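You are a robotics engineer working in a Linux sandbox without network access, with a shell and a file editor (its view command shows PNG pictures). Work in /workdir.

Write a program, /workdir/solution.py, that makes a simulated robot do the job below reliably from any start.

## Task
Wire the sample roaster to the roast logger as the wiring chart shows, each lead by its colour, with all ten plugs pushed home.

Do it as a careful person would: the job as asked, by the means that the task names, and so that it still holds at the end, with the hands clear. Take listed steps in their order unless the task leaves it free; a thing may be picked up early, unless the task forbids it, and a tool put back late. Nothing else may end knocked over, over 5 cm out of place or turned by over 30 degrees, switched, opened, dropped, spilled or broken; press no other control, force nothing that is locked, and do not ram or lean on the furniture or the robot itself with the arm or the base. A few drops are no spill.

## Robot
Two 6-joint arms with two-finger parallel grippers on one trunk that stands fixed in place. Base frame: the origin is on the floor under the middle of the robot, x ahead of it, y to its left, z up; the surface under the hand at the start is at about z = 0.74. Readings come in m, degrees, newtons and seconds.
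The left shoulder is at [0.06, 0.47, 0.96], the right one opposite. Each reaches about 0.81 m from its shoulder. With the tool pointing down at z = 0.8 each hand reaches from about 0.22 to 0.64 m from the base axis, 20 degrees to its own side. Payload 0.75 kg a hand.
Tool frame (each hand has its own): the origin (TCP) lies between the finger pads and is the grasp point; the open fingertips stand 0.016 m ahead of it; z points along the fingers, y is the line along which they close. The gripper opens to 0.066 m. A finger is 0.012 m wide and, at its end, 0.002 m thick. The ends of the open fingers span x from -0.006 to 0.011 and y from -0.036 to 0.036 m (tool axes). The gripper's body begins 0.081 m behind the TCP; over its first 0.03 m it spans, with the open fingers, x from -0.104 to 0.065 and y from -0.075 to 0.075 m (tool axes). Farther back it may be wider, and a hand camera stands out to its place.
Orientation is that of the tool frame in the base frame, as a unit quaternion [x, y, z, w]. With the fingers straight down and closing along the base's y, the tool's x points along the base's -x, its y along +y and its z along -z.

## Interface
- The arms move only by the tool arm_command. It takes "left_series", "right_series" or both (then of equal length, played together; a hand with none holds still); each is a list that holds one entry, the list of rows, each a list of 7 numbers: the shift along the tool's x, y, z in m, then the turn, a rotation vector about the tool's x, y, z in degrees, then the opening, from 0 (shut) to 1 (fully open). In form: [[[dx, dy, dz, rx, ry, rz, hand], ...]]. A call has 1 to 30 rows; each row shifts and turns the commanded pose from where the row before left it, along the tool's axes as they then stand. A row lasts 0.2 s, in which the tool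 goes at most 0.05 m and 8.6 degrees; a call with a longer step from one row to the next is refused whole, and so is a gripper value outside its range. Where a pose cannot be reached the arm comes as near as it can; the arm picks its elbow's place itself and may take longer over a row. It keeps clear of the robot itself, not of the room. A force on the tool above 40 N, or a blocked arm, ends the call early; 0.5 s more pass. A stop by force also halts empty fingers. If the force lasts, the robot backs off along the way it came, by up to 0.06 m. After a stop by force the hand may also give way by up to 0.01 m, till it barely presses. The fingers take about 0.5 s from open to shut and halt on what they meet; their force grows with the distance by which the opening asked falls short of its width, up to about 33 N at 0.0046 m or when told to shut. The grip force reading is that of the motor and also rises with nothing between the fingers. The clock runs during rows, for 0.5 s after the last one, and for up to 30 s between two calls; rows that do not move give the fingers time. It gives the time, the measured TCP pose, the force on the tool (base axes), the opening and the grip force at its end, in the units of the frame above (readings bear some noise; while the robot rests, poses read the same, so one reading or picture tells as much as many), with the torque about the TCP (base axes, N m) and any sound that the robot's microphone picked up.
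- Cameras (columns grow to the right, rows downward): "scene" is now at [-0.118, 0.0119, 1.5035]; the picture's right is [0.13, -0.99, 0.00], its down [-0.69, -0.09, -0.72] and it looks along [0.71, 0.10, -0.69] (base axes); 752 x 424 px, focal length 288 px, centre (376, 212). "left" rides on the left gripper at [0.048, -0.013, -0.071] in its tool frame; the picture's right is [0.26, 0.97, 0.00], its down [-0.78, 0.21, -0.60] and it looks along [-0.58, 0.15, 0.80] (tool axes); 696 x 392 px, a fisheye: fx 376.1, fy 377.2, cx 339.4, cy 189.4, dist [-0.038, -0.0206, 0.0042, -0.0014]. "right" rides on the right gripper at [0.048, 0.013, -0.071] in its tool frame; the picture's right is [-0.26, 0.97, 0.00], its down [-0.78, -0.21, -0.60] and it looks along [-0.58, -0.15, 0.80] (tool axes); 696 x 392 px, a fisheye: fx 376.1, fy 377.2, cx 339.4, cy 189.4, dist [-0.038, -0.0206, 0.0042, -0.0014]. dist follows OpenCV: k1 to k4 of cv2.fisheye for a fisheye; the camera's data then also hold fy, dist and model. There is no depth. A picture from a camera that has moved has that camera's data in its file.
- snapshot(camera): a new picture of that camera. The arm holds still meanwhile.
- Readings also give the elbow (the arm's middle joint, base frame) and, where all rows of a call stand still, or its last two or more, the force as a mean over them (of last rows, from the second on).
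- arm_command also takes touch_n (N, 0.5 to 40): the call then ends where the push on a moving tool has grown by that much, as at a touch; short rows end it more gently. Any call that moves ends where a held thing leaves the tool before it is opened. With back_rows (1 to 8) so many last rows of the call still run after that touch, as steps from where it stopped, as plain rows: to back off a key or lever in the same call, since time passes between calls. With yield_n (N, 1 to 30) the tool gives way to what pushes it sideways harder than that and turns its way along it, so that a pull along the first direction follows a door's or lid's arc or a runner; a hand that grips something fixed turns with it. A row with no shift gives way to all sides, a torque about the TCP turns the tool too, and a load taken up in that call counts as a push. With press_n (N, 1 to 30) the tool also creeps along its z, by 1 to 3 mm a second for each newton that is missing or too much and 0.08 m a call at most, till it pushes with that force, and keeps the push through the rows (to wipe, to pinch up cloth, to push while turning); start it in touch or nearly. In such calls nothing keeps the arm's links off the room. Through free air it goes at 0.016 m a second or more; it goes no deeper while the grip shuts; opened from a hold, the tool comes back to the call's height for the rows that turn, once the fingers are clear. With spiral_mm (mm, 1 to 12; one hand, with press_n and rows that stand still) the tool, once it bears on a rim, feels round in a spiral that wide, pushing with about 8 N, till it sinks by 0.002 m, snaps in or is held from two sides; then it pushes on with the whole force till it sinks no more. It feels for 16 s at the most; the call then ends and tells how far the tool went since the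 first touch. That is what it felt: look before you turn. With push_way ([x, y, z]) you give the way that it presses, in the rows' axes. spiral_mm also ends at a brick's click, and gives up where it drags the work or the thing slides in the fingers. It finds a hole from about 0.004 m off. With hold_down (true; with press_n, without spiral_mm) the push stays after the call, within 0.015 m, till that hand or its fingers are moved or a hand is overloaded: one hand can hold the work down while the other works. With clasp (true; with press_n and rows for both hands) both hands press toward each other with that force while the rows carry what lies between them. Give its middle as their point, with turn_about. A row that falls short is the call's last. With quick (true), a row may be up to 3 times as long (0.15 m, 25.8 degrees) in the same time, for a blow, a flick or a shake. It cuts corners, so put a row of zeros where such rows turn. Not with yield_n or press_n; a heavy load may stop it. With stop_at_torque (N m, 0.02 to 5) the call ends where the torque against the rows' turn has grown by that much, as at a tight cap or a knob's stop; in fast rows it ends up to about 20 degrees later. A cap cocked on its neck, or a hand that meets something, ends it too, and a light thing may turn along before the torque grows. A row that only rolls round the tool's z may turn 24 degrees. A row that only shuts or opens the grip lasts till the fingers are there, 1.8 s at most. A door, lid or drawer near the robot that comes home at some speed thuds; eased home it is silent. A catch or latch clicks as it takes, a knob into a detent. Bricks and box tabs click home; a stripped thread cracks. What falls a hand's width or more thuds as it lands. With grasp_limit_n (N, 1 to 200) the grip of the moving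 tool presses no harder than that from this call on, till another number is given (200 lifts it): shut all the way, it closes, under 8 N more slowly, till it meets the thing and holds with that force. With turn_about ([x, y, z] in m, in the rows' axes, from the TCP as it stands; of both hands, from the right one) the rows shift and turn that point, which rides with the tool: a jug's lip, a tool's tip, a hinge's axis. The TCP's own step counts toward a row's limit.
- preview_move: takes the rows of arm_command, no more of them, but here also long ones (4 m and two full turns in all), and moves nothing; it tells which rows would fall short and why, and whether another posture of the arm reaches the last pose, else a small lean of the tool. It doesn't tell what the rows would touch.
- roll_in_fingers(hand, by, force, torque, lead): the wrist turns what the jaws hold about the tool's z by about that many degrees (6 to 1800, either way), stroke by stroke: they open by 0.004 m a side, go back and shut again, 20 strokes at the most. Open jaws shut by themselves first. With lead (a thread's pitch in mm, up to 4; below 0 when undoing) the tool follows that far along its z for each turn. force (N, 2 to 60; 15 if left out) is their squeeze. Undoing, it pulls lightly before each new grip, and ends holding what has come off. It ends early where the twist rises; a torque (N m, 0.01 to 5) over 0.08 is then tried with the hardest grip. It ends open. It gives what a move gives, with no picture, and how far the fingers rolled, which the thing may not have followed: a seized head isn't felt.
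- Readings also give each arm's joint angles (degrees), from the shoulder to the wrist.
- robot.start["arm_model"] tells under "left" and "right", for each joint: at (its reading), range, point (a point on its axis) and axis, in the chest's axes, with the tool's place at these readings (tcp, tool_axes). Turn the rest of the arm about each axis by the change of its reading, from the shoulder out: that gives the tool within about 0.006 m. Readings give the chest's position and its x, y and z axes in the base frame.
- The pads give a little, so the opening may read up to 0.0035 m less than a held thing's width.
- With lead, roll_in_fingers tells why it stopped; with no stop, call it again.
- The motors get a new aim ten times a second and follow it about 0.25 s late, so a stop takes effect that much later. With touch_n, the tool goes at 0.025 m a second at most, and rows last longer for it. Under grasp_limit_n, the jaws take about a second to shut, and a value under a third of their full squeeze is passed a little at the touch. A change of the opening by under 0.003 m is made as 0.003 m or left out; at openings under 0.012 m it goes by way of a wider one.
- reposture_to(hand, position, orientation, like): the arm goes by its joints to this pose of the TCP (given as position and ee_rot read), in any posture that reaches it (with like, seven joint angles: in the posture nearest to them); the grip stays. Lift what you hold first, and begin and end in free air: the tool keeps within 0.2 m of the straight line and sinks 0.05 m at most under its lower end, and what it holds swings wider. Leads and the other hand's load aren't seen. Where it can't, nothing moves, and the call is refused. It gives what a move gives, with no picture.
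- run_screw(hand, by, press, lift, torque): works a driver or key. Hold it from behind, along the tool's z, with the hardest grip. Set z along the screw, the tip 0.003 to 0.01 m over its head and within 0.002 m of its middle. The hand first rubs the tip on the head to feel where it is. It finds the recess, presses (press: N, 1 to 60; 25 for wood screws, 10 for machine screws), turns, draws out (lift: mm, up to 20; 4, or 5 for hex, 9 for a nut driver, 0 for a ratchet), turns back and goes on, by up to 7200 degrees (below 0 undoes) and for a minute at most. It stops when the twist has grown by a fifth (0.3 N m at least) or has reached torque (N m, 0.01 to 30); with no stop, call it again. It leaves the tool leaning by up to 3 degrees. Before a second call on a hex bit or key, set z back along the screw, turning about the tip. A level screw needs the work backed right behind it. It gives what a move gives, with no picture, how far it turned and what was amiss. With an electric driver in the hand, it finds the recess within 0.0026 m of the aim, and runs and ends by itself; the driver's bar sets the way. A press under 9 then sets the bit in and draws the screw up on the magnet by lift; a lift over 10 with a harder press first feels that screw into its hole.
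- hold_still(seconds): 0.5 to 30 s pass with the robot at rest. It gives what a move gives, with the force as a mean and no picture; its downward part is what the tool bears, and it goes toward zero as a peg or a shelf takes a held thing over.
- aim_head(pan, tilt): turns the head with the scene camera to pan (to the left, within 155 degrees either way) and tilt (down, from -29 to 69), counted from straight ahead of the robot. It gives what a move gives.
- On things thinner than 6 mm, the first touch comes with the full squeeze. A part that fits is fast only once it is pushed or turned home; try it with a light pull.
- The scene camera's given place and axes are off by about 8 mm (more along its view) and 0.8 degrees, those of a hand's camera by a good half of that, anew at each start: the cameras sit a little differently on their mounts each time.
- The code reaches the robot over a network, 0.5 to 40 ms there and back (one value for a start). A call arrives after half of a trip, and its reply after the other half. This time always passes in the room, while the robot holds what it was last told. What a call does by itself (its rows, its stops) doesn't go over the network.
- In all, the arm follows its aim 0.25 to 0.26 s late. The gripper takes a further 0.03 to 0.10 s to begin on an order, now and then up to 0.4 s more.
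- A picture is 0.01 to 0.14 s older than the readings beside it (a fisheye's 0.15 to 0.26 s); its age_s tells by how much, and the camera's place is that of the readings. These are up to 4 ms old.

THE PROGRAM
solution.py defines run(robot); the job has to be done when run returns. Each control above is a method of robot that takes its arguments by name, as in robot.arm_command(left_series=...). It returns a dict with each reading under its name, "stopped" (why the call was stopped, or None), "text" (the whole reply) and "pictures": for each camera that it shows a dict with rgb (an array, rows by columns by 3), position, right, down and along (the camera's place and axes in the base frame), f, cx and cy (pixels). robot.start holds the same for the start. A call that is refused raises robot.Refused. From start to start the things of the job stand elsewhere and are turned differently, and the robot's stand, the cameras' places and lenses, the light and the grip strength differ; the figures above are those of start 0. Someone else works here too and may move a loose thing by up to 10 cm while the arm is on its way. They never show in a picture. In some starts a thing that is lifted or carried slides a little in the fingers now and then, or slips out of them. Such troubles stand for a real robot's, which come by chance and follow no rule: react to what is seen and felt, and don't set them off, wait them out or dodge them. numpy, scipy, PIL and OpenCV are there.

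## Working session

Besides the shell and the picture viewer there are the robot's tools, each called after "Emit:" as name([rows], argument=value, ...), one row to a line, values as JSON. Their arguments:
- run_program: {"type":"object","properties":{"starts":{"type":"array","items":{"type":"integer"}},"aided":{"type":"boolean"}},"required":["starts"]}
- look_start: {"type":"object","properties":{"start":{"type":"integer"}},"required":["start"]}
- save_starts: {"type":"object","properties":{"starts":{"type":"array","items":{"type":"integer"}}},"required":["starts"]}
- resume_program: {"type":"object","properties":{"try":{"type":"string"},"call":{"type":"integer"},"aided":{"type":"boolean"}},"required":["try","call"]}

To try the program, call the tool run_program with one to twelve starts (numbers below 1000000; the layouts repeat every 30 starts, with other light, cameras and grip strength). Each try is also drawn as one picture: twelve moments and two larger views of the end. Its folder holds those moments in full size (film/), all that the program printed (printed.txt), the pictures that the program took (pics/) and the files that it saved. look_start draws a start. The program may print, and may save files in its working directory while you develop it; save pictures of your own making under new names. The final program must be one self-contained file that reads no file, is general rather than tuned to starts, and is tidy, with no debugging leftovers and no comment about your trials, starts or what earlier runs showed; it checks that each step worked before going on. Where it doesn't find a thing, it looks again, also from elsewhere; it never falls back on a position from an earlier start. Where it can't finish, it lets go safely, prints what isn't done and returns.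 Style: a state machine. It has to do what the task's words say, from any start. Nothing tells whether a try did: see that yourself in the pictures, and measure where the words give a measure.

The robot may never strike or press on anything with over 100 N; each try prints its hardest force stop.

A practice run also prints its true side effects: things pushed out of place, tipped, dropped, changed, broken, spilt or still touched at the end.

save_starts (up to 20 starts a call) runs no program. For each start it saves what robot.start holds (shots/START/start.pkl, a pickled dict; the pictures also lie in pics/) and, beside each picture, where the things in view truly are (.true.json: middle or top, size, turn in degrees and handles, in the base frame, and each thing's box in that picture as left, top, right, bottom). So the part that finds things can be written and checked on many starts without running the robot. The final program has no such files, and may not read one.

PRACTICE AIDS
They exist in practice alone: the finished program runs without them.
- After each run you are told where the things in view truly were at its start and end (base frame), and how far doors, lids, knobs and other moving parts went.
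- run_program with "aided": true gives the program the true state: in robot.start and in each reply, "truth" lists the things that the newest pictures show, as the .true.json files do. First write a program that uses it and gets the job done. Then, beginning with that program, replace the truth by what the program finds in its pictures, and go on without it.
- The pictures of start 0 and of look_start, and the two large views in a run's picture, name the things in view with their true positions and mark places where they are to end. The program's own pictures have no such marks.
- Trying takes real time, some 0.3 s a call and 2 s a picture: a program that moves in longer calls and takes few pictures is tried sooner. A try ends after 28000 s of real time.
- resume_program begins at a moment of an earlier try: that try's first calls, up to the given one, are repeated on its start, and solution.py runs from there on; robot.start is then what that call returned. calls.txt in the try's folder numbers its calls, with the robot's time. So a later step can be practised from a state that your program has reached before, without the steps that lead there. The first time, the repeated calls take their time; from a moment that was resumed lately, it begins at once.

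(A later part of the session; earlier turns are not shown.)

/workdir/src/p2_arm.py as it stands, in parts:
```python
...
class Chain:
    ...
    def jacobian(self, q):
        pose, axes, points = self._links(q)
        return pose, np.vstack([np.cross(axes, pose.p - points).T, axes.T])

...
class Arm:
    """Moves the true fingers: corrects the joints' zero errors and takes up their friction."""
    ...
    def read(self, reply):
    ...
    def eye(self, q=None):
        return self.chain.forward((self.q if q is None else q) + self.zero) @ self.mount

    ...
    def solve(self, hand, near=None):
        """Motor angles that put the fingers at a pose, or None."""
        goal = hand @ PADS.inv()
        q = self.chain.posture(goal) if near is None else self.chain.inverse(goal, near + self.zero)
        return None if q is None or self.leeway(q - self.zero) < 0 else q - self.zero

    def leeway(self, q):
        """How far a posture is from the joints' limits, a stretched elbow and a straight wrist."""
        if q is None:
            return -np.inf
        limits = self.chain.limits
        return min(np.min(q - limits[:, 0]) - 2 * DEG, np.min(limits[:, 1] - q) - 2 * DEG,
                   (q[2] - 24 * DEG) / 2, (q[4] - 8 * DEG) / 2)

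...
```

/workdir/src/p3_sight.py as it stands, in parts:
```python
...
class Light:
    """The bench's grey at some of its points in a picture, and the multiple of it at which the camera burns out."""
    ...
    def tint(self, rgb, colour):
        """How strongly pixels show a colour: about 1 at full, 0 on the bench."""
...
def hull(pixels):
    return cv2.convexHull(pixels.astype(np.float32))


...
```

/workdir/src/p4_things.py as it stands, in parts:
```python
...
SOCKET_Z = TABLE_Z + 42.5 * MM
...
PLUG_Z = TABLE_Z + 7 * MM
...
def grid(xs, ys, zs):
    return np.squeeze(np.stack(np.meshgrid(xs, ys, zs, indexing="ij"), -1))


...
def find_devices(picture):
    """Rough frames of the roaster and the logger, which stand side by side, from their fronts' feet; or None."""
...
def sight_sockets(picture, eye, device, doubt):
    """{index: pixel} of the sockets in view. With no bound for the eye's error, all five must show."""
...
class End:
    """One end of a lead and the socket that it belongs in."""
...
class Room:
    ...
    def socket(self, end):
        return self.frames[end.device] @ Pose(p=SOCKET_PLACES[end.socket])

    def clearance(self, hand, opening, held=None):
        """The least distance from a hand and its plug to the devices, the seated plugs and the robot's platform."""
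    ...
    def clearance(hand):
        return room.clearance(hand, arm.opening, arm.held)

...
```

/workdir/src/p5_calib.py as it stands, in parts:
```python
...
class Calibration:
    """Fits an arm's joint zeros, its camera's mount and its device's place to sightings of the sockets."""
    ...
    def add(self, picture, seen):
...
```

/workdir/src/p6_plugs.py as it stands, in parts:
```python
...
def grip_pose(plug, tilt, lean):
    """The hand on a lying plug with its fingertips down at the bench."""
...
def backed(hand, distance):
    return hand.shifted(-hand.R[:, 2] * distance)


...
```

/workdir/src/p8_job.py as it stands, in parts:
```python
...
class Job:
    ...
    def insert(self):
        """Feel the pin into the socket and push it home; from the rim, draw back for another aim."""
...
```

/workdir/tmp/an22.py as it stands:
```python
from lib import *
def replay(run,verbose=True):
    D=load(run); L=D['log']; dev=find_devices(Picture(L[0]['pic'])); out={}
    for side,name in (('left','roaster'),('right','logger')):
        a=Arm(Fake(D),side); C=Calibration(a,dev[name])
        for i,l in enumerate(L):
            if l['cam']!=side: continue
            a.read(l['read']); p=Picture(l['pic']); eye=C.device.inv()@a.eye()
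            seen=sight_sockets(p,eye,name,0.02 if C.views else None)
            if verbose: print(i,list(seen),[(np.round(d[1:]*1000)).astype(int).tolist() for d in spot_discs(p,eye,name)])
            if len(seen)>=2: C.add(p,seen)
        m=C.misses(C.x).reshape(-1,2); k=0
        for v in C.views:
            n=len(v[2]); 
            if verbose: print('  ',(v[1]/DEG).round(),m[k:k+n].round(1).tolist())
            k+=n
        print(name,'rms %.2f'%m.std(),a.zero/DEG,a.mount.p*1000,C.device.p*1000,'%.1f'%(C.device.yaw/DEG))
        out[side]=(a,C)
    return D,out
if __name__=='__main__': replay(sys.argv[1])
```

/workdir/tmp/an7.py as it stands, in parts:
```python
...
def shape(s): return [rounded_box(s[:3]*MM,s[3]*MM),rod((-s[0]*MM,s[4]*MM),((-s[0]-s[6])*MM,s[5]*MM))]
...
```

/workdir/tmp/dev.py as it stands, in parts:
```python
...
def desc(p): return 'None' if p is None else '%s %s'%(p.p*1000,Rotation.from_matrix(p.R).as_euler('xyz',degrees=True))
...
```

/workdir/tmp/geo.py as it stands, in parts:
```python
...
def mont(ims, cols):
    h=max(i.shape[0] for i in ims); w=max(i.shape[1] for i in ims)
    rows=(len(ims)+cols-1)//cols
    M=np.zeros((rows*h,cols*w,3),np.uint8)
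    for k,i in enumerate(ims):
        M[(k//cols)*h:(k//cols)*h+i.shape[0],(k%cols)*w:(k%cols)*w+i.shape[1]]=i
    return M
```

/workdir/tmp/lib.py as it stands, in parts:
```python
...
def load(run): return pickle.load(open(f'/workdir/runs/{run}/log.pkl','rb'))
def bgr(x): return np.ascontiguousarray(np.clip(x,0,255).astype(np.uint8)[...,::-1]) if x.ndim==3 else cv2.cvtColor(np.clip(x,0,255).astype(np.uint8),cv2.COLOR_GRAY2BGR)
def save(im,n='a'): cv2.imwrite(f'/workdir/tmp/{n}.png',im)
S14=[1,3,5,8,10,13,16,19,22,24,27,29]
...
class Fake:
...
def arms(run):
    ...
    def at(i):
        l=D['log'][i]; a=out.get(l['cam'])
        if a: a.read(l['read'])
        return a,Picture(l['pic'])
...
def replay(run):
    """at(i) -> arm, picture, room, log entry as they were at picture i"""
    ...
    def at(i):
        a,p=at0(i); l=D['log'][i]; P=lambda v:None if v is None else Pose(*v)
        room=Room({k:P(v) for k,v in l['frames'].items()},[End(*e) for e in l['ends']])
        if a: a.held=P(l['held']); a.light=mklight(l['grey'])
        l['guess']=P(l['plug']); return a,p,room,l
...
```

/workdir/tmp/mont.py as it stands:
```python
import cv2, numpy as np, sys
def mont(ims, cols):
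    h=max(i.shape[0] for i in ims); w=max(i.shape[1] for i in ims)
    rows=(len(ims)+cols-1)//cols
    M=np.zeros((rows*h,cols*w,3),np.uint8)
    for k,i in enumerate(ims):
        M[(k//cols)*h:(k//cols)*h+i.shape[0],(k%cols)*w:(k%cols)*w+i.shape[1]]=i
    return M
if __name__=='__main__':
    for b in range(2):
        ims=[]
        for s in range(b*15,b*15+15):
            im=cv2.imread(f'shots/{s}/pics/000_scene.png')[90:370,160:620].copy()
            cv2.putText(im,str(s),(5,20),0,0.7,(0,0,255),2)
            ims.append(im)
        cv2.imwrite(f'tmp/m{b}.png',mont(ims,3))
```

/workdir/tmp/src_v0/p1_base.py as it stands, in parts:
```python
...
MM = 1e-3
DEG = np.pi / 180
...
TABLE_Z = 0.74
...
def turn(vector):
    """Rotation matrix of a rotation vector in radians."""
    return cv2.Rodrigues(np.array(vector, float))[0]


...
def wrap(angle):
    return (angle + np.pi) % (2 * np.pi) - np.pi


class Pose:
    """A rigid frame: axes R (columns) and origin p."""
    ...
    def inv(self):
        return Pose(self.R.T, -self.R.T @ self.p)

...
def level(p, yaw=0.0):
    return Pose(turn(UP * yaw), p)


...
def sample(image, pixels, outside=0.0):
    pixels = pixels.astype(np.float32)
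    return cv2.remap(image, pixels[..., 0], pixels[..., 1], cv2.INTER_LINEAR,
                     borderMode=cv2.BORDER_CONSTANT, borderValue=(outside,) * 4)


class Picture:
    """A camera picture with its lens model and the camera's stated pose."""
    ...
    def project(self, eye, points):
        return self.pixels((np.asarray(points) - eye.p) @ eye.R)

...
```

View /workdir/tmp/a.png

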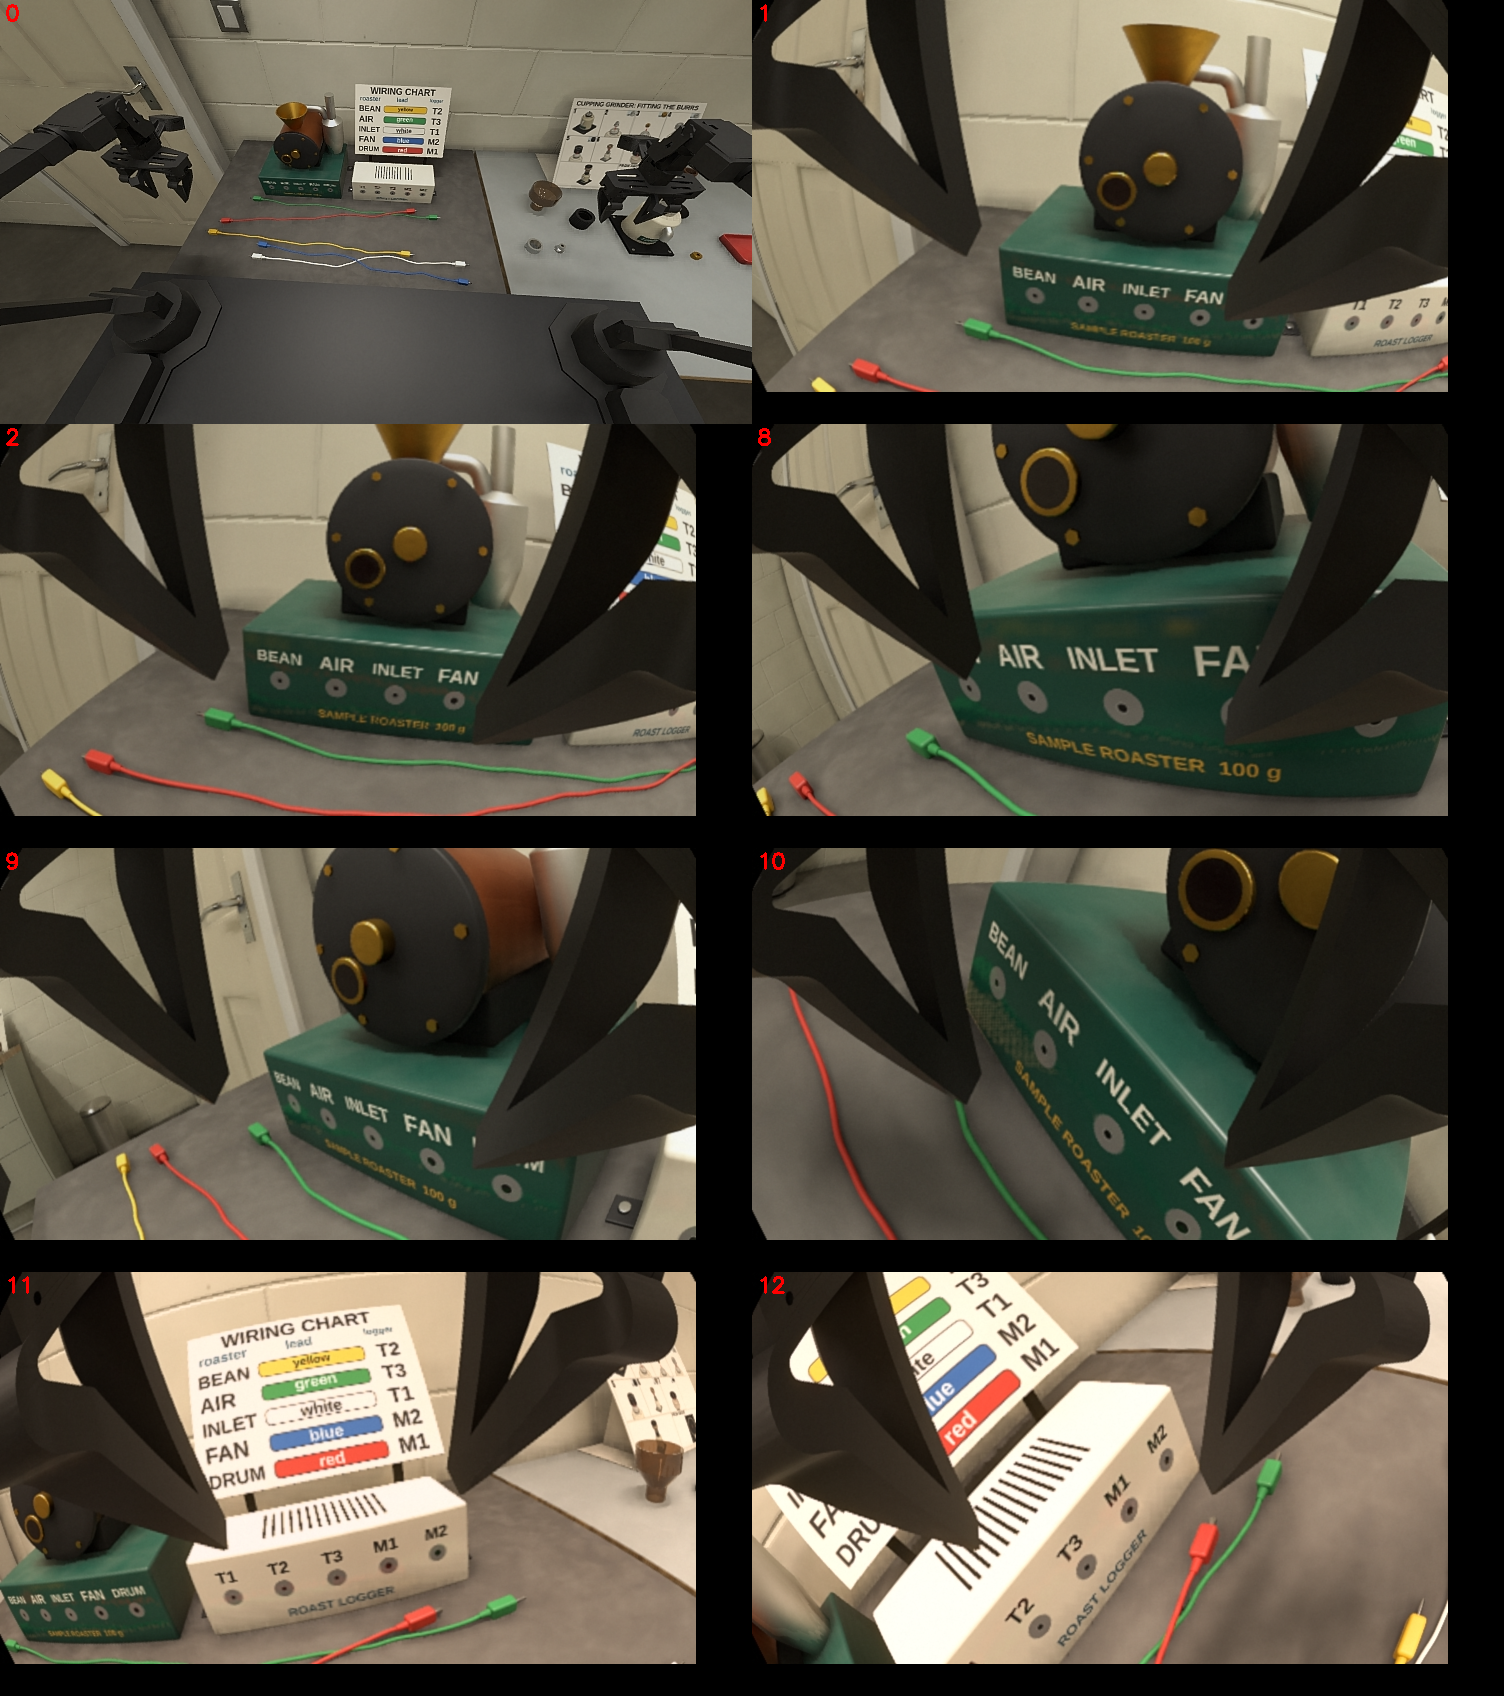

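```bash
cd /workdir && ls runs/014_start1 runs/018_start8 runs/016_start13; python3 - <<'E'
import json,glob
print(open(glob.glob('/workdir/shots/0/pics/*scene.true.json')[0]).read()[:600])
E
cat tmp/an25.py | head -40; cat tmp/an26.py | head -30
```

```text
runs/014_start1:
calls.txt
film
film.png
log.pkl
pics
printed.txt
solution.py

runs/016_start13:
calls.txt
film
film.png
log.pkl
pics
printed.txt
solution.py

runs/018_start8:
calls.txt
film
film.png
pics
printed.txt
solution.py
{"time_s": 0.0, "things": [{"name": "yellow lead", "centre": [0.346, 0.24, 0.743], "corners": [[0.327, -0.039, 0.747], [0.327, -0.039, 0.747], [0.365, 0.518, 0.747], [0.365, 0.518, 0.747]], "top_z": 0.747, "box": [238, 258, 412, 291]}, {"name": "yellow plug", "centre": [0.366, 0.542, 0.747], "size": [0.014, 0.014, 0.052], "yaw": -4.0, "tilt": 90, "foot_top_z": [0.74, 0.754], "box": [223, 254, 239, 260]}, {"name": "yellow plug", "centre": [0.326, -0.063, 0.747], "size": [0.014, 0.014, 0.052], "yaw": -4.0, "tilt": 90, "foot_top_z": [0.74, 0.754], "box": [412, 289, 429, 296]}, {"name": "green lea
from lib import *
from an22 import replay
D,out=replay('017_start5',False); dev={'roaster':out['left'][1].device,'logger':out['right'][1].device}
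sp=Picture(D['log'][0]['pic']); eye=correct_scene_eye(sp,find_devices(sp),dev)
import time; t=time.time(); S=survey_bench(sp,eye,dev,COLOURS); print(time.time()-t)
for c in S:
    for s,g in S[c]: 
        t=time.time(); print(c,round(s,2),g.p*1000,round(g.yaw/DEG),choose_grip(out['left' if g.p[1]>0 else 'right'][0],g,dev),round(time.time()-t,2))
from lib import *
D,at,frames,_=arms('018_start27')
arm,picture=at(16); guess=level([.306,.2455,.747],100*DEG); colour='yellow'
eye, covers, steps = arm.eye(), finger_covers(arm, picture), np.arange(-0.1, 0.1, 1.5 * MM)
points = grid(guess.p[0] + steps, guess.p[1] + steps, PLUG_Z + 3 * MM)
free = open_bench(picture, eye, points, frames, covers); grey=bench_grey(picture, eye, points[free][::5]); print(grey)
shown = tint(picture.rgb, grey, colour)
print([(round(s,2),f.p*1000,f.yaw/DEG) for s,f in spot_plugs(picture, eye, shown, points, free)])
u=picture.project(eye,[.302,.257,.75]).astype(int); print(picture.rgb[u[1]-2:u[1]+3,u[0]-2:u[0]+3].mean((0,1))/grey,shown[u[1]-2:u[1]+3,u[0]-2:u[0]+3].mean())
im=bgr(picture.rgb*3)
for c in covers: cv2.polylines(im,[c.astype(np.int32)],1,(0,0,255))
save(mont([np.ascontiguousarray(x[::-1,::-1]) for x in (im,bgr(shown*255))],2))
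```

```bash
cd /workdir && cat tmp/an22.py; python3 - <<'E'
import sys; sys.path.insert(0,'tmp')
from lib import *
for r in ['014_start1','016_start13','017_start5','015_start8']:
    D=load(r); print(r,D.keys(),[(l['cam'][0]) for l in D['log']], D['log'][0].keys())
E
```

```text
from lib import *
def replay(run,verbose=True):
    D=load(run); L=D['log']; dev=find_devices(Picture(L[0]['pic'])); out={}
    for side,name in (('left','roaster'),('right','logger')):
        a=Arm(Fake(D),side); C=Calibration(a,dev[name])
        for i,l in enumerate(L):
            if l['cam']!=side: continue
            a.read(l['read']); p=Picture(l['pic']); eye=C.device.inv()@a.eye()
            seen=sight_sockets(p,eye,name,0.02 if C.views else None)
            if verbose: print(i,list(seen),[(np.round(d[1:]*1000)).astype(int).tolist() for d in spot_discs(p,eye,name)])
            if len(seen)>=2: C.add(p,seen)
        m=C.misses(C.x).reshape(-1,2); k=0
        for v in C.views:
            n=len(v[2]); 
            if verbose: print('  ',(v[1]/DEG).round(),m[k:k+n].round(1).tolist())
            k+=n
        print(name,'rms %.2f'%m.std(),a.zero/DEG,a.mount.p*1000,C.device.p*1000,'%.1f'%(C.device.yaw/DEG))
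        out[side]=(a,C)
    return D,out
if __name__=='__main__': replay(sys.argv[1])
014_start1 dict_keys(['log', 'start']) ['s', 'l', 'r'] dict_keys(['n', 'cam', 'pic', 'truth', 'read'])
016_start13 dict_keys(['log', 'start']) ['s', 'l', 'l', 'l', 'l', 'l', 'l', 'l', 'r', 'r', 'r', 'r', 'r', 'r', 'r', 'r', 'r', 'r', 'r'] dict_keys(['n', 'cam', 'pic', 'truth', 'read'])
017_start5 dict_keys(['log', 'start']) ['s', 'l', 'l', 'l', 'l', 'l', 'l', 'l', 'l', 'l', 'l', 'r', 'r', 'r', 'r', 'r', 'r', 'r'] dict_keys(['n', 'cam', 'pic', 'truth', 'read'])
015_start8 dict_keys(['log', 'start']) ['s', 'l', 'l', 'l', 'r', 'r', 'r'] dict_keys(['n', 'cam', 'pic', 'truth', 'read'])
```

```bash
cd /workdir && cat > tmp/an50.py <<'E'
from lib import *
for run in ['024_start0','024_start1','024_start12','024_start13','023_start27']:
  try: D,at,F,E=arms(run)
  except Exception as e: print(run,e); continue
  idx=[k for k,l in enumerate(D['log']) if l['cam']=='right' and l['state']=='calibrate']
  if not idx: continue
  views=[]
  for i in (0,idx[0]):
    a,p=at(i); eye=F['logger'].inv()@(a.eye() if a else E)
    views.append((p,eye))
  L=[Light(p,e,grid(np.arange(-0.1,-0.02,0.005),np.arange(-0.1,0.1,0.005),TABLE_Z-SOCKET_Z)) for p,e in views]
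  for c in ('yellow','green','blue','red'):
    rays=[]
    for (p,e),l in zip(views,L):
        m=np.zeros(p.rgb.shape[:2],np.uint8); cv2.fillConvexPoly(m,hull(p.project(e,grid([0.12,0.25],[-0.12,0.12],[0.06,0.3]).reshape(-1,3))).astype(np.int32),1)
        t=(l.tint(p.rgb,c)>0.45)&(m>0); n,lab,st,ce=cv2.connectedComponentsWithStats(cv2.morphologyEx(t.astype(np.uint8),cv2.MORPH_CLOSE,np.ones((3,3))))
        k=1+st[1:,4].argmax(); rays.append((e.p,e.R@p.rays(ce[k])))
    A=sum(np.eye(3)-np.outer(d,d) for o,d in rays); b=sum((np.eye(3)-np.outer(d,d))@o for o,d in rays)
    print(run,c,np.linalg.solve(A,b)*1000)
E
cd tmp && python3 an50.py
```

```text
024_start0 yellow [183.7 -20.9 195.8]
024_start0 green [168.4 -21.1 166.4]
024_start0 blue [139.5 -19.8 108.8]
024_start0 red [123.  -20.7  80.3]
024_start1 yellow [191.  -24.1 195.8]
024_start1 green [177.1 -24.2 165.7]
024_start1 blue [149.9 -24.2 106. ]
024_start1 red [136.3 -25.5  76.4]
024_start12 yellow [162.7 -31.6 198.3]
024_start12 green [148.6 -31.4 170. ]
024_start12 blue [123.  -30.9 113.8]
024_start12 red [110.6 -29.7  85.1]
024_start13 yellow [185.7 -33.8 197.7]
024_start13 green [171.6 -30.2 167.5]
024_start13 blue [156.  -11.2 103.9]
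024_start13 red [130.7 -31.4  79.6]
```

```bash
cd /workdir && cat > tmp/an51.py <<'E'
from lib import *
CH=Pose(turn([0,25*DEG,0]),np.array([158,-26,138])*MM)
ims=[]
for s in S14:
    D=load(f'014_start{s}'); L=D['log']; dev=find_devices(Picture(L[0]['pic']))
    a=Arm(Fake(D),'right'); C=Calibration(a,dev['logger']); l=L[2]; a.read(l['read']); p=Picture(l['pic'])
    seen=sight_sockets(p,C.device.inv()@a.eye(),'logger',None)
    if len(seen)<5: print(s,'no'); continue
    C.add(p,seen)
    pts=grid(0,-np.arange(-0.2,0.2,MM),-np.arange(-0.14,0.14,MM)).transpose(1,0,2)
    ims.append(bgr(sample(p.rgb,p.project(a.eye(),(C.device@CH)(pts)))))
save(mont(ims,4))
E
cd tmp && python3 an51.py
```

```text
1 no
3 no
5 no
8 no
10 no
13 no
16 no
19 no
22 no
27 no
```

View /workdir/tmp/a.png

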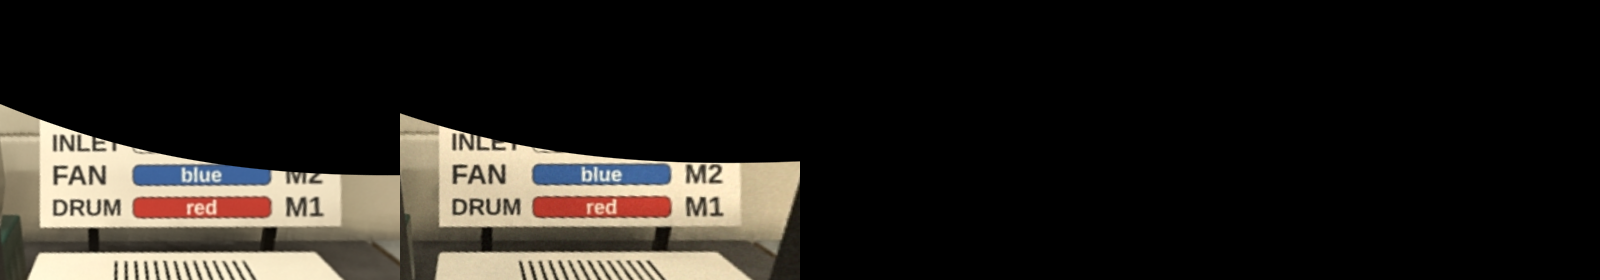

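```bash
cd /workdir && cat > tmp/an51.py <<'E'
from lib import *
CH=Pose(turn([0,25*DEG,0]),np.array([158,-26,138])*MM)
ims=[]
pts=grid(0,-np.arange(-0.2,0.2,MM),-np.arange(-0.16,0.12,MM)).transpose(1,0,2)
for s in S14:
    D=load(f'014_start{s}'); L=D['log']; p=Picture(L[0]['pic']); dev=find_devices(p)
    ims.append(bgr(sample(p.rgb,p.project(p.pose,(dev['logger']@CH)(pts)))))
for run in ['024_start0','024_start1','024_start12','024_start13']:
    D,at,F,E=arms(run)
    a,p=at([k for k,l in enumerate(D['log']) if l['cam']=='right' and l['state']=='calibrate'][0])
    ims.append(bgr(sample(p.rgb,p.project(a.eye(),(F['logger']@CH)(pts)))))
save(mont(ims,4))
E
cd tmp && python3 an51.py
```

```text
(no output)
```

View /workdir/tmp/a.png

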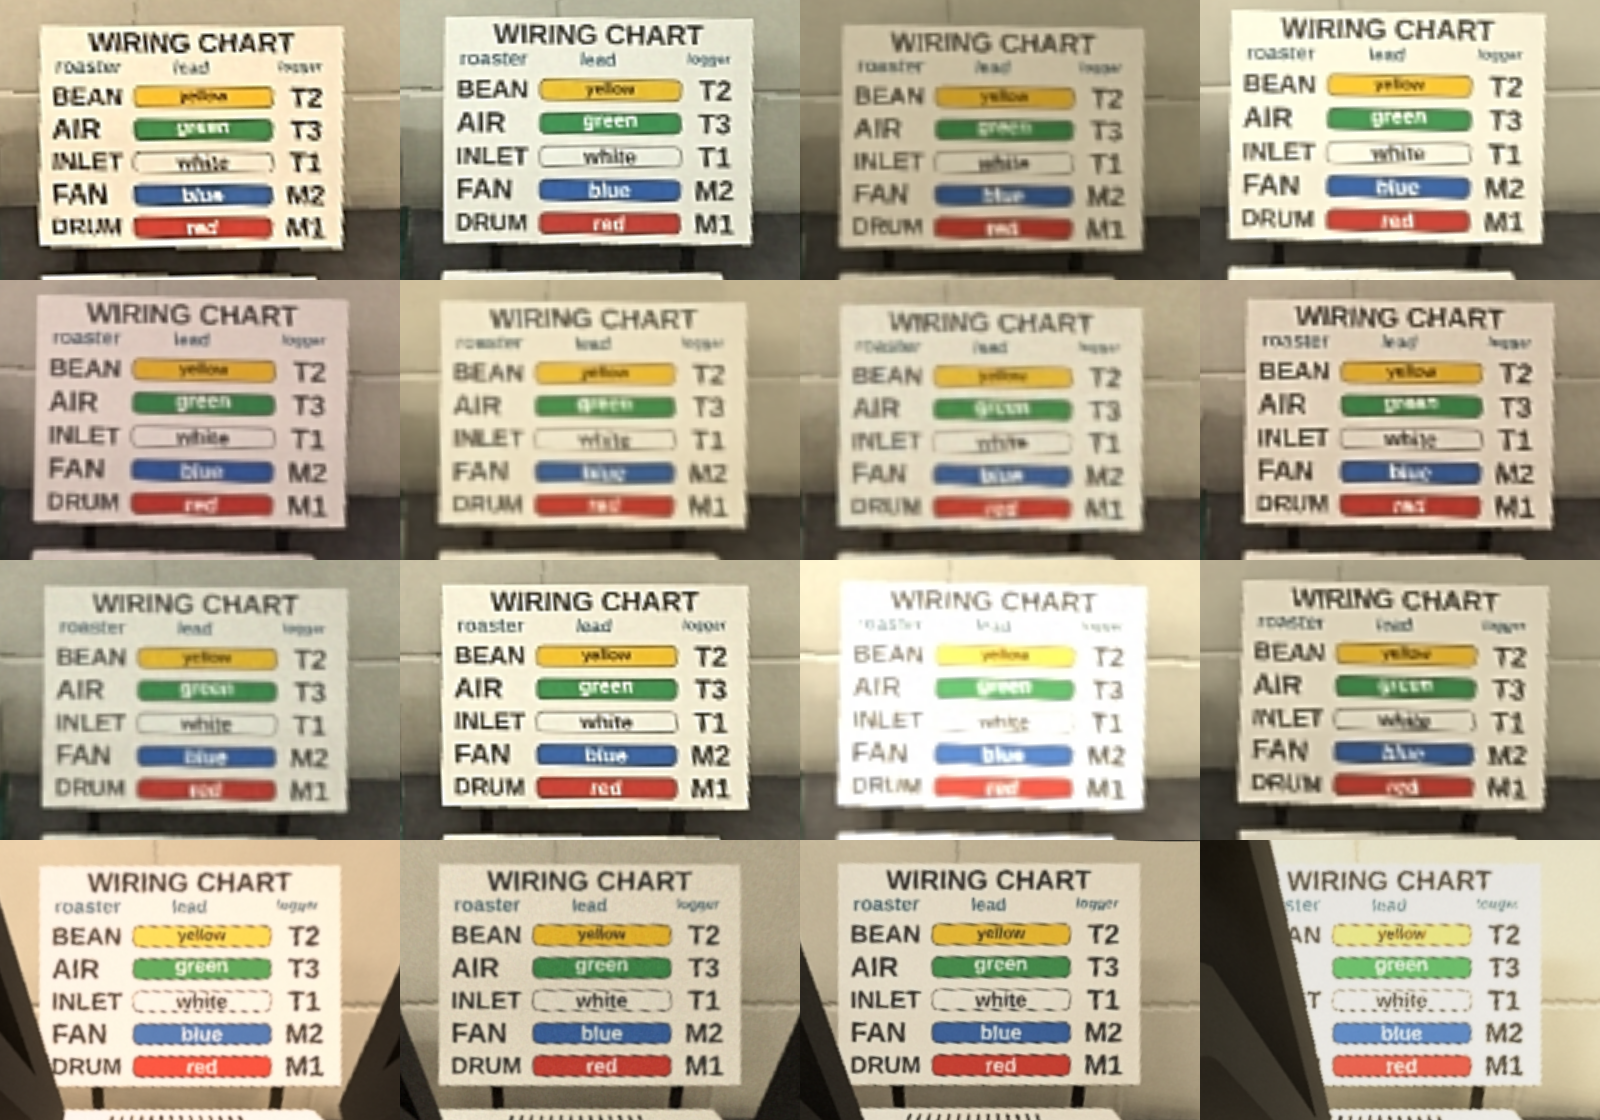

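```bash
cd /workdir && cat > tmp/an52.py <<'E'
from lib import *
ims=[]
pts=grid(0,-np.arange(-0.14,0.14,MM/2),-np.arange(-0.05,0.02,MM/2)).transpose(1,0,2)
for run in ['024_start0','024_start1','024_start12','024_start13']:
    D,at,F,E=arms(run)
    for side,name in (('left','roaster'),('right','logger')):
        a,p=at([k for k,l in enumerate(D['log']) if l['cam']==side and l['state']=='calibrate'][2])
        im=bgr(sample(p.rgb,p.project(a.eye(),F[name](pts))))
        for y in (-100,-50,0,50,100): cv2.rectangle(im,(280+2*(y-24),100-2*35),(280+2*(y+24),100-2*12),(0,0,255))
        ims.append(im)
save(mont(ims,2))
E
cd tmp && python3 an52.py
```

```text
(no output)
```

View /workdir/tmp/a.png

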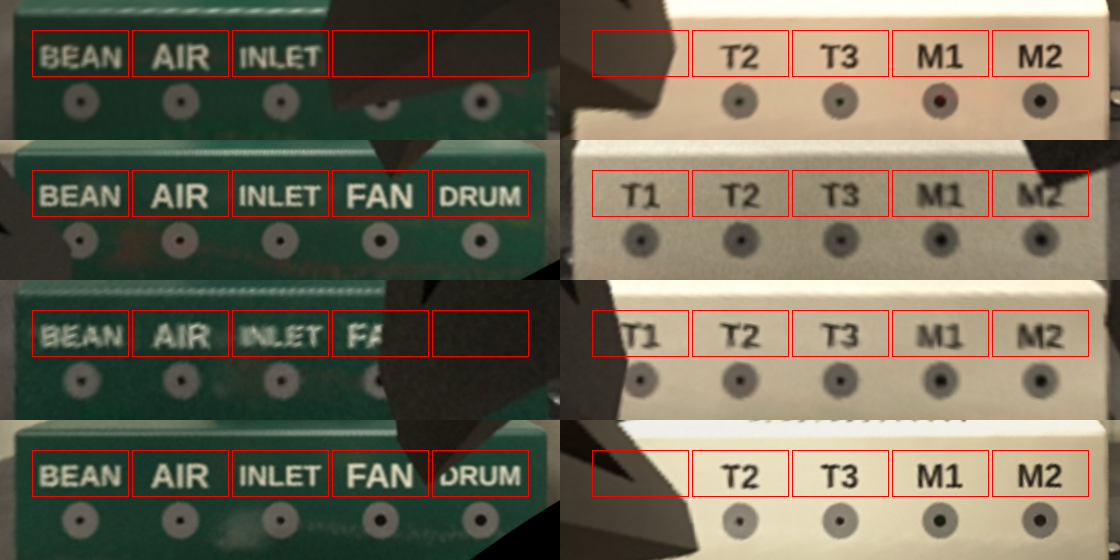

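```bash
cd /workdir && sed -n 289,318p runs/024_start0/notes.txt | cut -c1-150 | grep -v "sight_plug None"; cat > tmp/an53.py <<'E'
from lib import *
import time
D,at,E=replay('024_start0')
i=[k for k,l in enumerate(D['log']) if l['cam']=='left'][-1]; a,p,room,l=at(i)
for e in room.ends: e.seated=not(e.device=='roaster' and e.socket==2)
F=room.frames['roaster']; rng=np.random.default_rng(0)
def ok(plug,along,flip,tilts,leans,opening):
    pl=level(plug([along,0,0]),plug.yaw+flip*np.pi)
    for t in tilts:
        for le in leans:
            h=grip_pose(pl,t*DEG,le*DEG)
            if all(room.clearance(x,opening)>1.5*MM for x in (h,backed(h,0.04))):
                q=a.solve(h)
                if a.leeway(q)>3*DEG: return True
    return False
T=(44,38,32,26,20,14,7,0,-12,-24); T2=(50,44,32,20,7,-7,-20,-32,-44); L=range(-30,31,6); L2=range(-42,43,7)
for x in (-25,-40,-55,-70,-85):
    R=[]
    for n in range(24):
        yaw=(n*15+7)*DEG; plug=level([*F([x*MM,rng.uniform(-.06,.06),0])[:2],PLUG_Z],yaw)
        if max(F.inv()(plug([[0.026,0,0],[-0.04,0,0]]))[:,0])>0: continue
        r=[ok(plug,0,0,T,L,.02)]
        r.append(r[-1] or ok(plug,0,0,T2,L,.02) or ok(plug,0,1,T2,L,.02))
        r.append(r[-1] or any(ok(plug,-0.022,f,T2,L2,.014) for f in (0,1)))
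        r.append(r[-1] or any(ok(plug,-0.040,f,T2,L2,.014) for f in (0,1)))
        R.append((round(wrap(yaw)/DEG),4-sum(r)))
    print(x,' '.join('%d:%s'%(y,'ABCD-'[k]) for y,k in sorted(R)))
E
cd tmp && time python3 an53.py
```

```text
621 survey the white plug for T1
    -> the green plug for AIR [520.  468.5 747. ] [ 0.  0. 85.]
623 locate the green plug for AIR
     sight_plug [510.  467.2 746.6] [-2.5  0.1 88.8] #91 0.96 0.94
     sight_plug [510.  467.2 746.6] [-2.5  0.1 88.8] #91 0.96 0.94
     seek_plug [510.  467.2 746.6] [-2.5  0.1 88.8] #91 0.96 0.94 0.29 0.29 0.96 0.94
    grip left False 26 -24 0.02
625 grasp the green plug for AIR
     sight_plug [509.3 468.3 745.6] [-2.3  2.2 88.2] #92 0.93 0.93
     creep 8: (-4.3 -1.7 -1.3) (-2.7 -3.2 -2.1) (0.8 -1.6 -1.2) #92
  TROUBLE the fingers shut at 18 mm
637 recover the green plug for AIR
640 survey the green plug for AIR
    -> the green plug for AIR [524.  470.5 747. ] [ 0.  0. 75.]
642 locate the green plug for AIR
     sight_plug [514.1 470.  746.6] [-3.3  0.  79.9] #94 0.95 0.94
     sight_plug [514.1 470.  746.6] [-3.3  0.  79.9] #94 0.95 0.94
     seek_plug [514.1 470.  746.6] [-3.3  0.  79.9] #94 0.95 0.94 0.13 0.13 0.95 0.94
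    grip left False 26 -24 0.02
644 grasp the green plug for AIR
     sight_plug [513.3 471.1 745.6] [-1.8  2.7 79.1] #95 0.99 0.97
     creep 9: (-3.6 0.0 1.6) (-1.5 0.4 0.5) (0.2 -0.1 -0.4) #95
  TROUBLE the fingers shut at 15 mm
657 recover the green plug for AIR
660 survey the green plug for AIR
-25 -113:A -98:A -83:A -68:A -53:A -38:A -23:A 22:A 37:A 52:A 67:A 82:B 97:A 112:B 127:A
-40 -173:A -158:A -143:A -128:A -113:A -98:A -83:A -68:A -53:A -38:A -23:A -8:A 7:A 22:A 37:A 52:A 67:A 82:A 97:A 112:A 127:A 142:A 157:A 172:A
-55 -173:A -158:A -143:A -128:A -113:A -98:A -83:A -68:A -53:A -38:A -23:A -8:A 7:A 22:A 37:A 52:A 67:A 82:A 97:A 112:A 127:A 142:A 157:A 172:A
-70 -173:A -158:A -143:A -128:A -113:A -98:A -83:A -68:A -53:A -38:A -23:A -8:A 7:A 22:A 37:A 52:A 67:A 82:A 97:A 112:A 127:A 142:A 157:A 172:A
-85 -173:A -158:A -143:A -128:A -113:A -98:A -83:A -68:A -53:A -38:A -23:A -8:A 7:A 22:A 37:A 52:A 67:A 82:A 97:A 112:A 127:A 142:A 157:A 172:A
real	0m4.029s
user	0m4.071s
sys	0m0.116s
```

```bash
cd /workdir && cat > tmp/an53.py <<'E'
from lib import *
import time,collections
D,at,E=replay('024_start1')
A=[at([k for k,l in enumerate(D['log']) if l['cam']==s][-1]) for s in ('left','right')]; room=A[0][2]; A=[x[0] for x in A]
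print({k:desc(v) for k,v in room.frames.items()})
rng=np.random.default_rng(0)
def ok(plug,along,flip,tilts,leans,opening):
    pl=level(plug([along,0,0]),plug.yaw+flip*np.pi)
    for t in tilts:
        for le in leans:
            h=grip_pose(pl,t*DEG,le*DEG)
            if all(room.clearance(x,opening)>1.5*MM for x in (h,backed(h,0.04))):
                if any(a.leeway(a.solve(h))>3*DEG for a in A): return True
    return False
T=(44,38,32,26,20,14,7,0,-12,-24); T2=(50,44,32,20,7,-7,-20,-32,-44); L=range(-30,31,6); L2=range(-42,43,7)
for x in (-25,-40,-55,-70):
    R=[]
    for n in range(48):
        e0=room.ends[rng.integers(10)]
        for e in room.ends: e.seated=e is not e0
        F=room.frames[e0.device]
        yaw=(n*7.5+4)*DEG; plug=level([*F([x*MM,rng.uniform(-.13,.13),0])[:2],PLUG_Z],yaw)
        if max(F.inv()(plug([[0.026,0,0],[-0.04,0,0]]))[:,0])>0: continue
        r=[ok(plug,0,0,T,L,.02)]
        r.append(r[-1] or ok(plug,0,0,T2,L,.02) or ok(plug,0,1,T2,L,.02))
        r.append(r[-1] or any(ok(plug,-0.022,f,T2,L2,.014) for f in (0,1)))
        r.append(r[-1] or any(ok(plug,-0.040,f,T2,L2,.014) for f in (0,1)))
        R.append((round(wrap(yaw)/DEG),4-sum(r)))
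    print(x,len(R),' '.join('%d:%s'%(y,'ABCD-'[k]) for y,k in sorted(R) if k))
E
cd tmp && time python3 an53.py
```

```text
{'roaster': '[491.7  99.5 782.3] [0.  0.  0.7]', 'logger': '[ 487.  -224.2  782.5] [ 0.   0.  -0.9]'}
-25 30 -86:B -56:C -48:C 34:B 79:C 109:B
-40 48 -138:B -101:B -93:D 87:B
-55 48 
-70 48 
real	0m7.035s
user	0m7.098s
sys	0m0.128s
```

```bash
cd /workdir && cat > tmp/an54.py <<'E'
from lib import *
TF=np.array([0.44,2.0,0.97,0.16,0.12,0.16])
for run,side,end in (('024_start0','right',End('white','logger',0)),('024_start12','right',End('white','logger',0)),('024_start1','left',End('red','roaster',4))):
  D,at,E=replay(run); a,p,room,l=at([k for k,l in enumerate(D['log']) if l['cam']==side][-1])
  for e in room.ends: e.seated=not(e.device==end.device and e.socket==end.socket)
  print(run,room.socket(end).p*1000)
  for tilt in (26,32,38,44,50,56):
    held=grip_pose(level([0,0,PLUG_Z]),tilt*DEG,0).inv()@level([0,0,PLUG_Z]); o=[]
    for roll in (0,8,16,24,32,40,48):
        h=room.socket(end)@Pose(turn([-a.sign*roll*DEG,0,0]),[-0.014,0,0])@held.inv()
        q=a.solve(h)
        if q is None: o.append('      -       '); continue
        J=a.chain.jacobian(q+a.zero)[1]; qd=np.linalg.solve(J,[1,0,0,0,0,0]); f=np.linalg.solve(J.T,TF*np.sign(qd))[:3]
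        o.append('%2.0f(%2.0f,%2.0f) %3.0f '%(np.linalg.norm(f+[15,0,0]),q[2]/DEG,q[4]/DEG,room.clearance(h,0)*1000))
    print(tilt,*o)
E
cd tmp && time python3 an54.py
```

```text
024_start0 [540.3  75.1 782.9]
26       -              -              -              -        36(44,31)   5  31(53,19)   2  33(60,10)  -2 
32       -              -              -        43(36,40)   6  34(49,26)   6  32(57,14)   0        -       
38       -              -              -        38(41,36)   6  33(52,24)   5  33(59,13)   1        -       
44       -              -              -        36(44,35)   7  32(53,25)   4  31(60,17)   3        -       
50       -              -              -        35(46,36)   7  32(53,29)   6  30(59,24)   3        -       
56       -              -              -              -        32(52,34)   7  30(57,31)   1        -       
024_start12 [525.4 -11.6 782.3]
26 37(42,59)   6  31(54,46)   6  29(64,35)   6  27(71,23)   6  26(77,13)   5        -        28(85,12)  -2 
32 33(50,53)   6  29(60,41)   6  28(68,30)   6  27(75,19)   6        -              -        27(88,11)  -2 
38 30(56,48)   6  28(64,38)   6  27(72,28)   6  27(78,18)   6  28(83, 9)   5        -              -       
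44 29(60,46)   7  27(68,37)   7  26(74,28)   7  26(80,21)   7  26(84,16)   4  25(88,15)   3  24(91,20)  -2 
50 27(64,45)   7  26(70,38)   7  26(76,31)   7  26(81,26)   7  25(85,23)   6  24(88,24)   3  24(90,27)  -3 
56 27(66,46)   8  26(72,41)   8  25(76,36)   8  25(81,32)   8  25(84,31)   7  24(87,31)   1  24(89,34)  -2 
024_start1 [492.9  -0.5 782.3]
26 33(48,61)   0  29(59,49)  -5  27(69,37)  -5  27(76,25)  -5  26(82,14)  -5        -        27(91,14)  -5 
32 31(54,56)   6  28(64,45)   6  27(72,33)   6  27(79,22)   6  28(85,11)   6        -              -       
38 29(59,53)   6  27(68,43)   6  26(75,33)   6  26(81,23)   6  27(86,16)   5  25(91,14)   1  24(94,20)  -1 
44 28(63,51)   7  26(70,42)   7  26(77,34)   7  25(83,27)   7  25(87,23)   4  24(91,22)   3  23(94,27)  -2 
50 27(66,51)   7  26(72,44)   7  25(78,38)   7  25(83,33)   7  24(87,30)   6        -        23(93,33)  -3 
56 26(68,53)   8  25(73,47)   8  25(78,43)   8  24(83,39)   8  24(86,38)   7        -        23(92,40)  -2 
real	0m0.970s
user	0m0.873s
sys	0m0.276s
```

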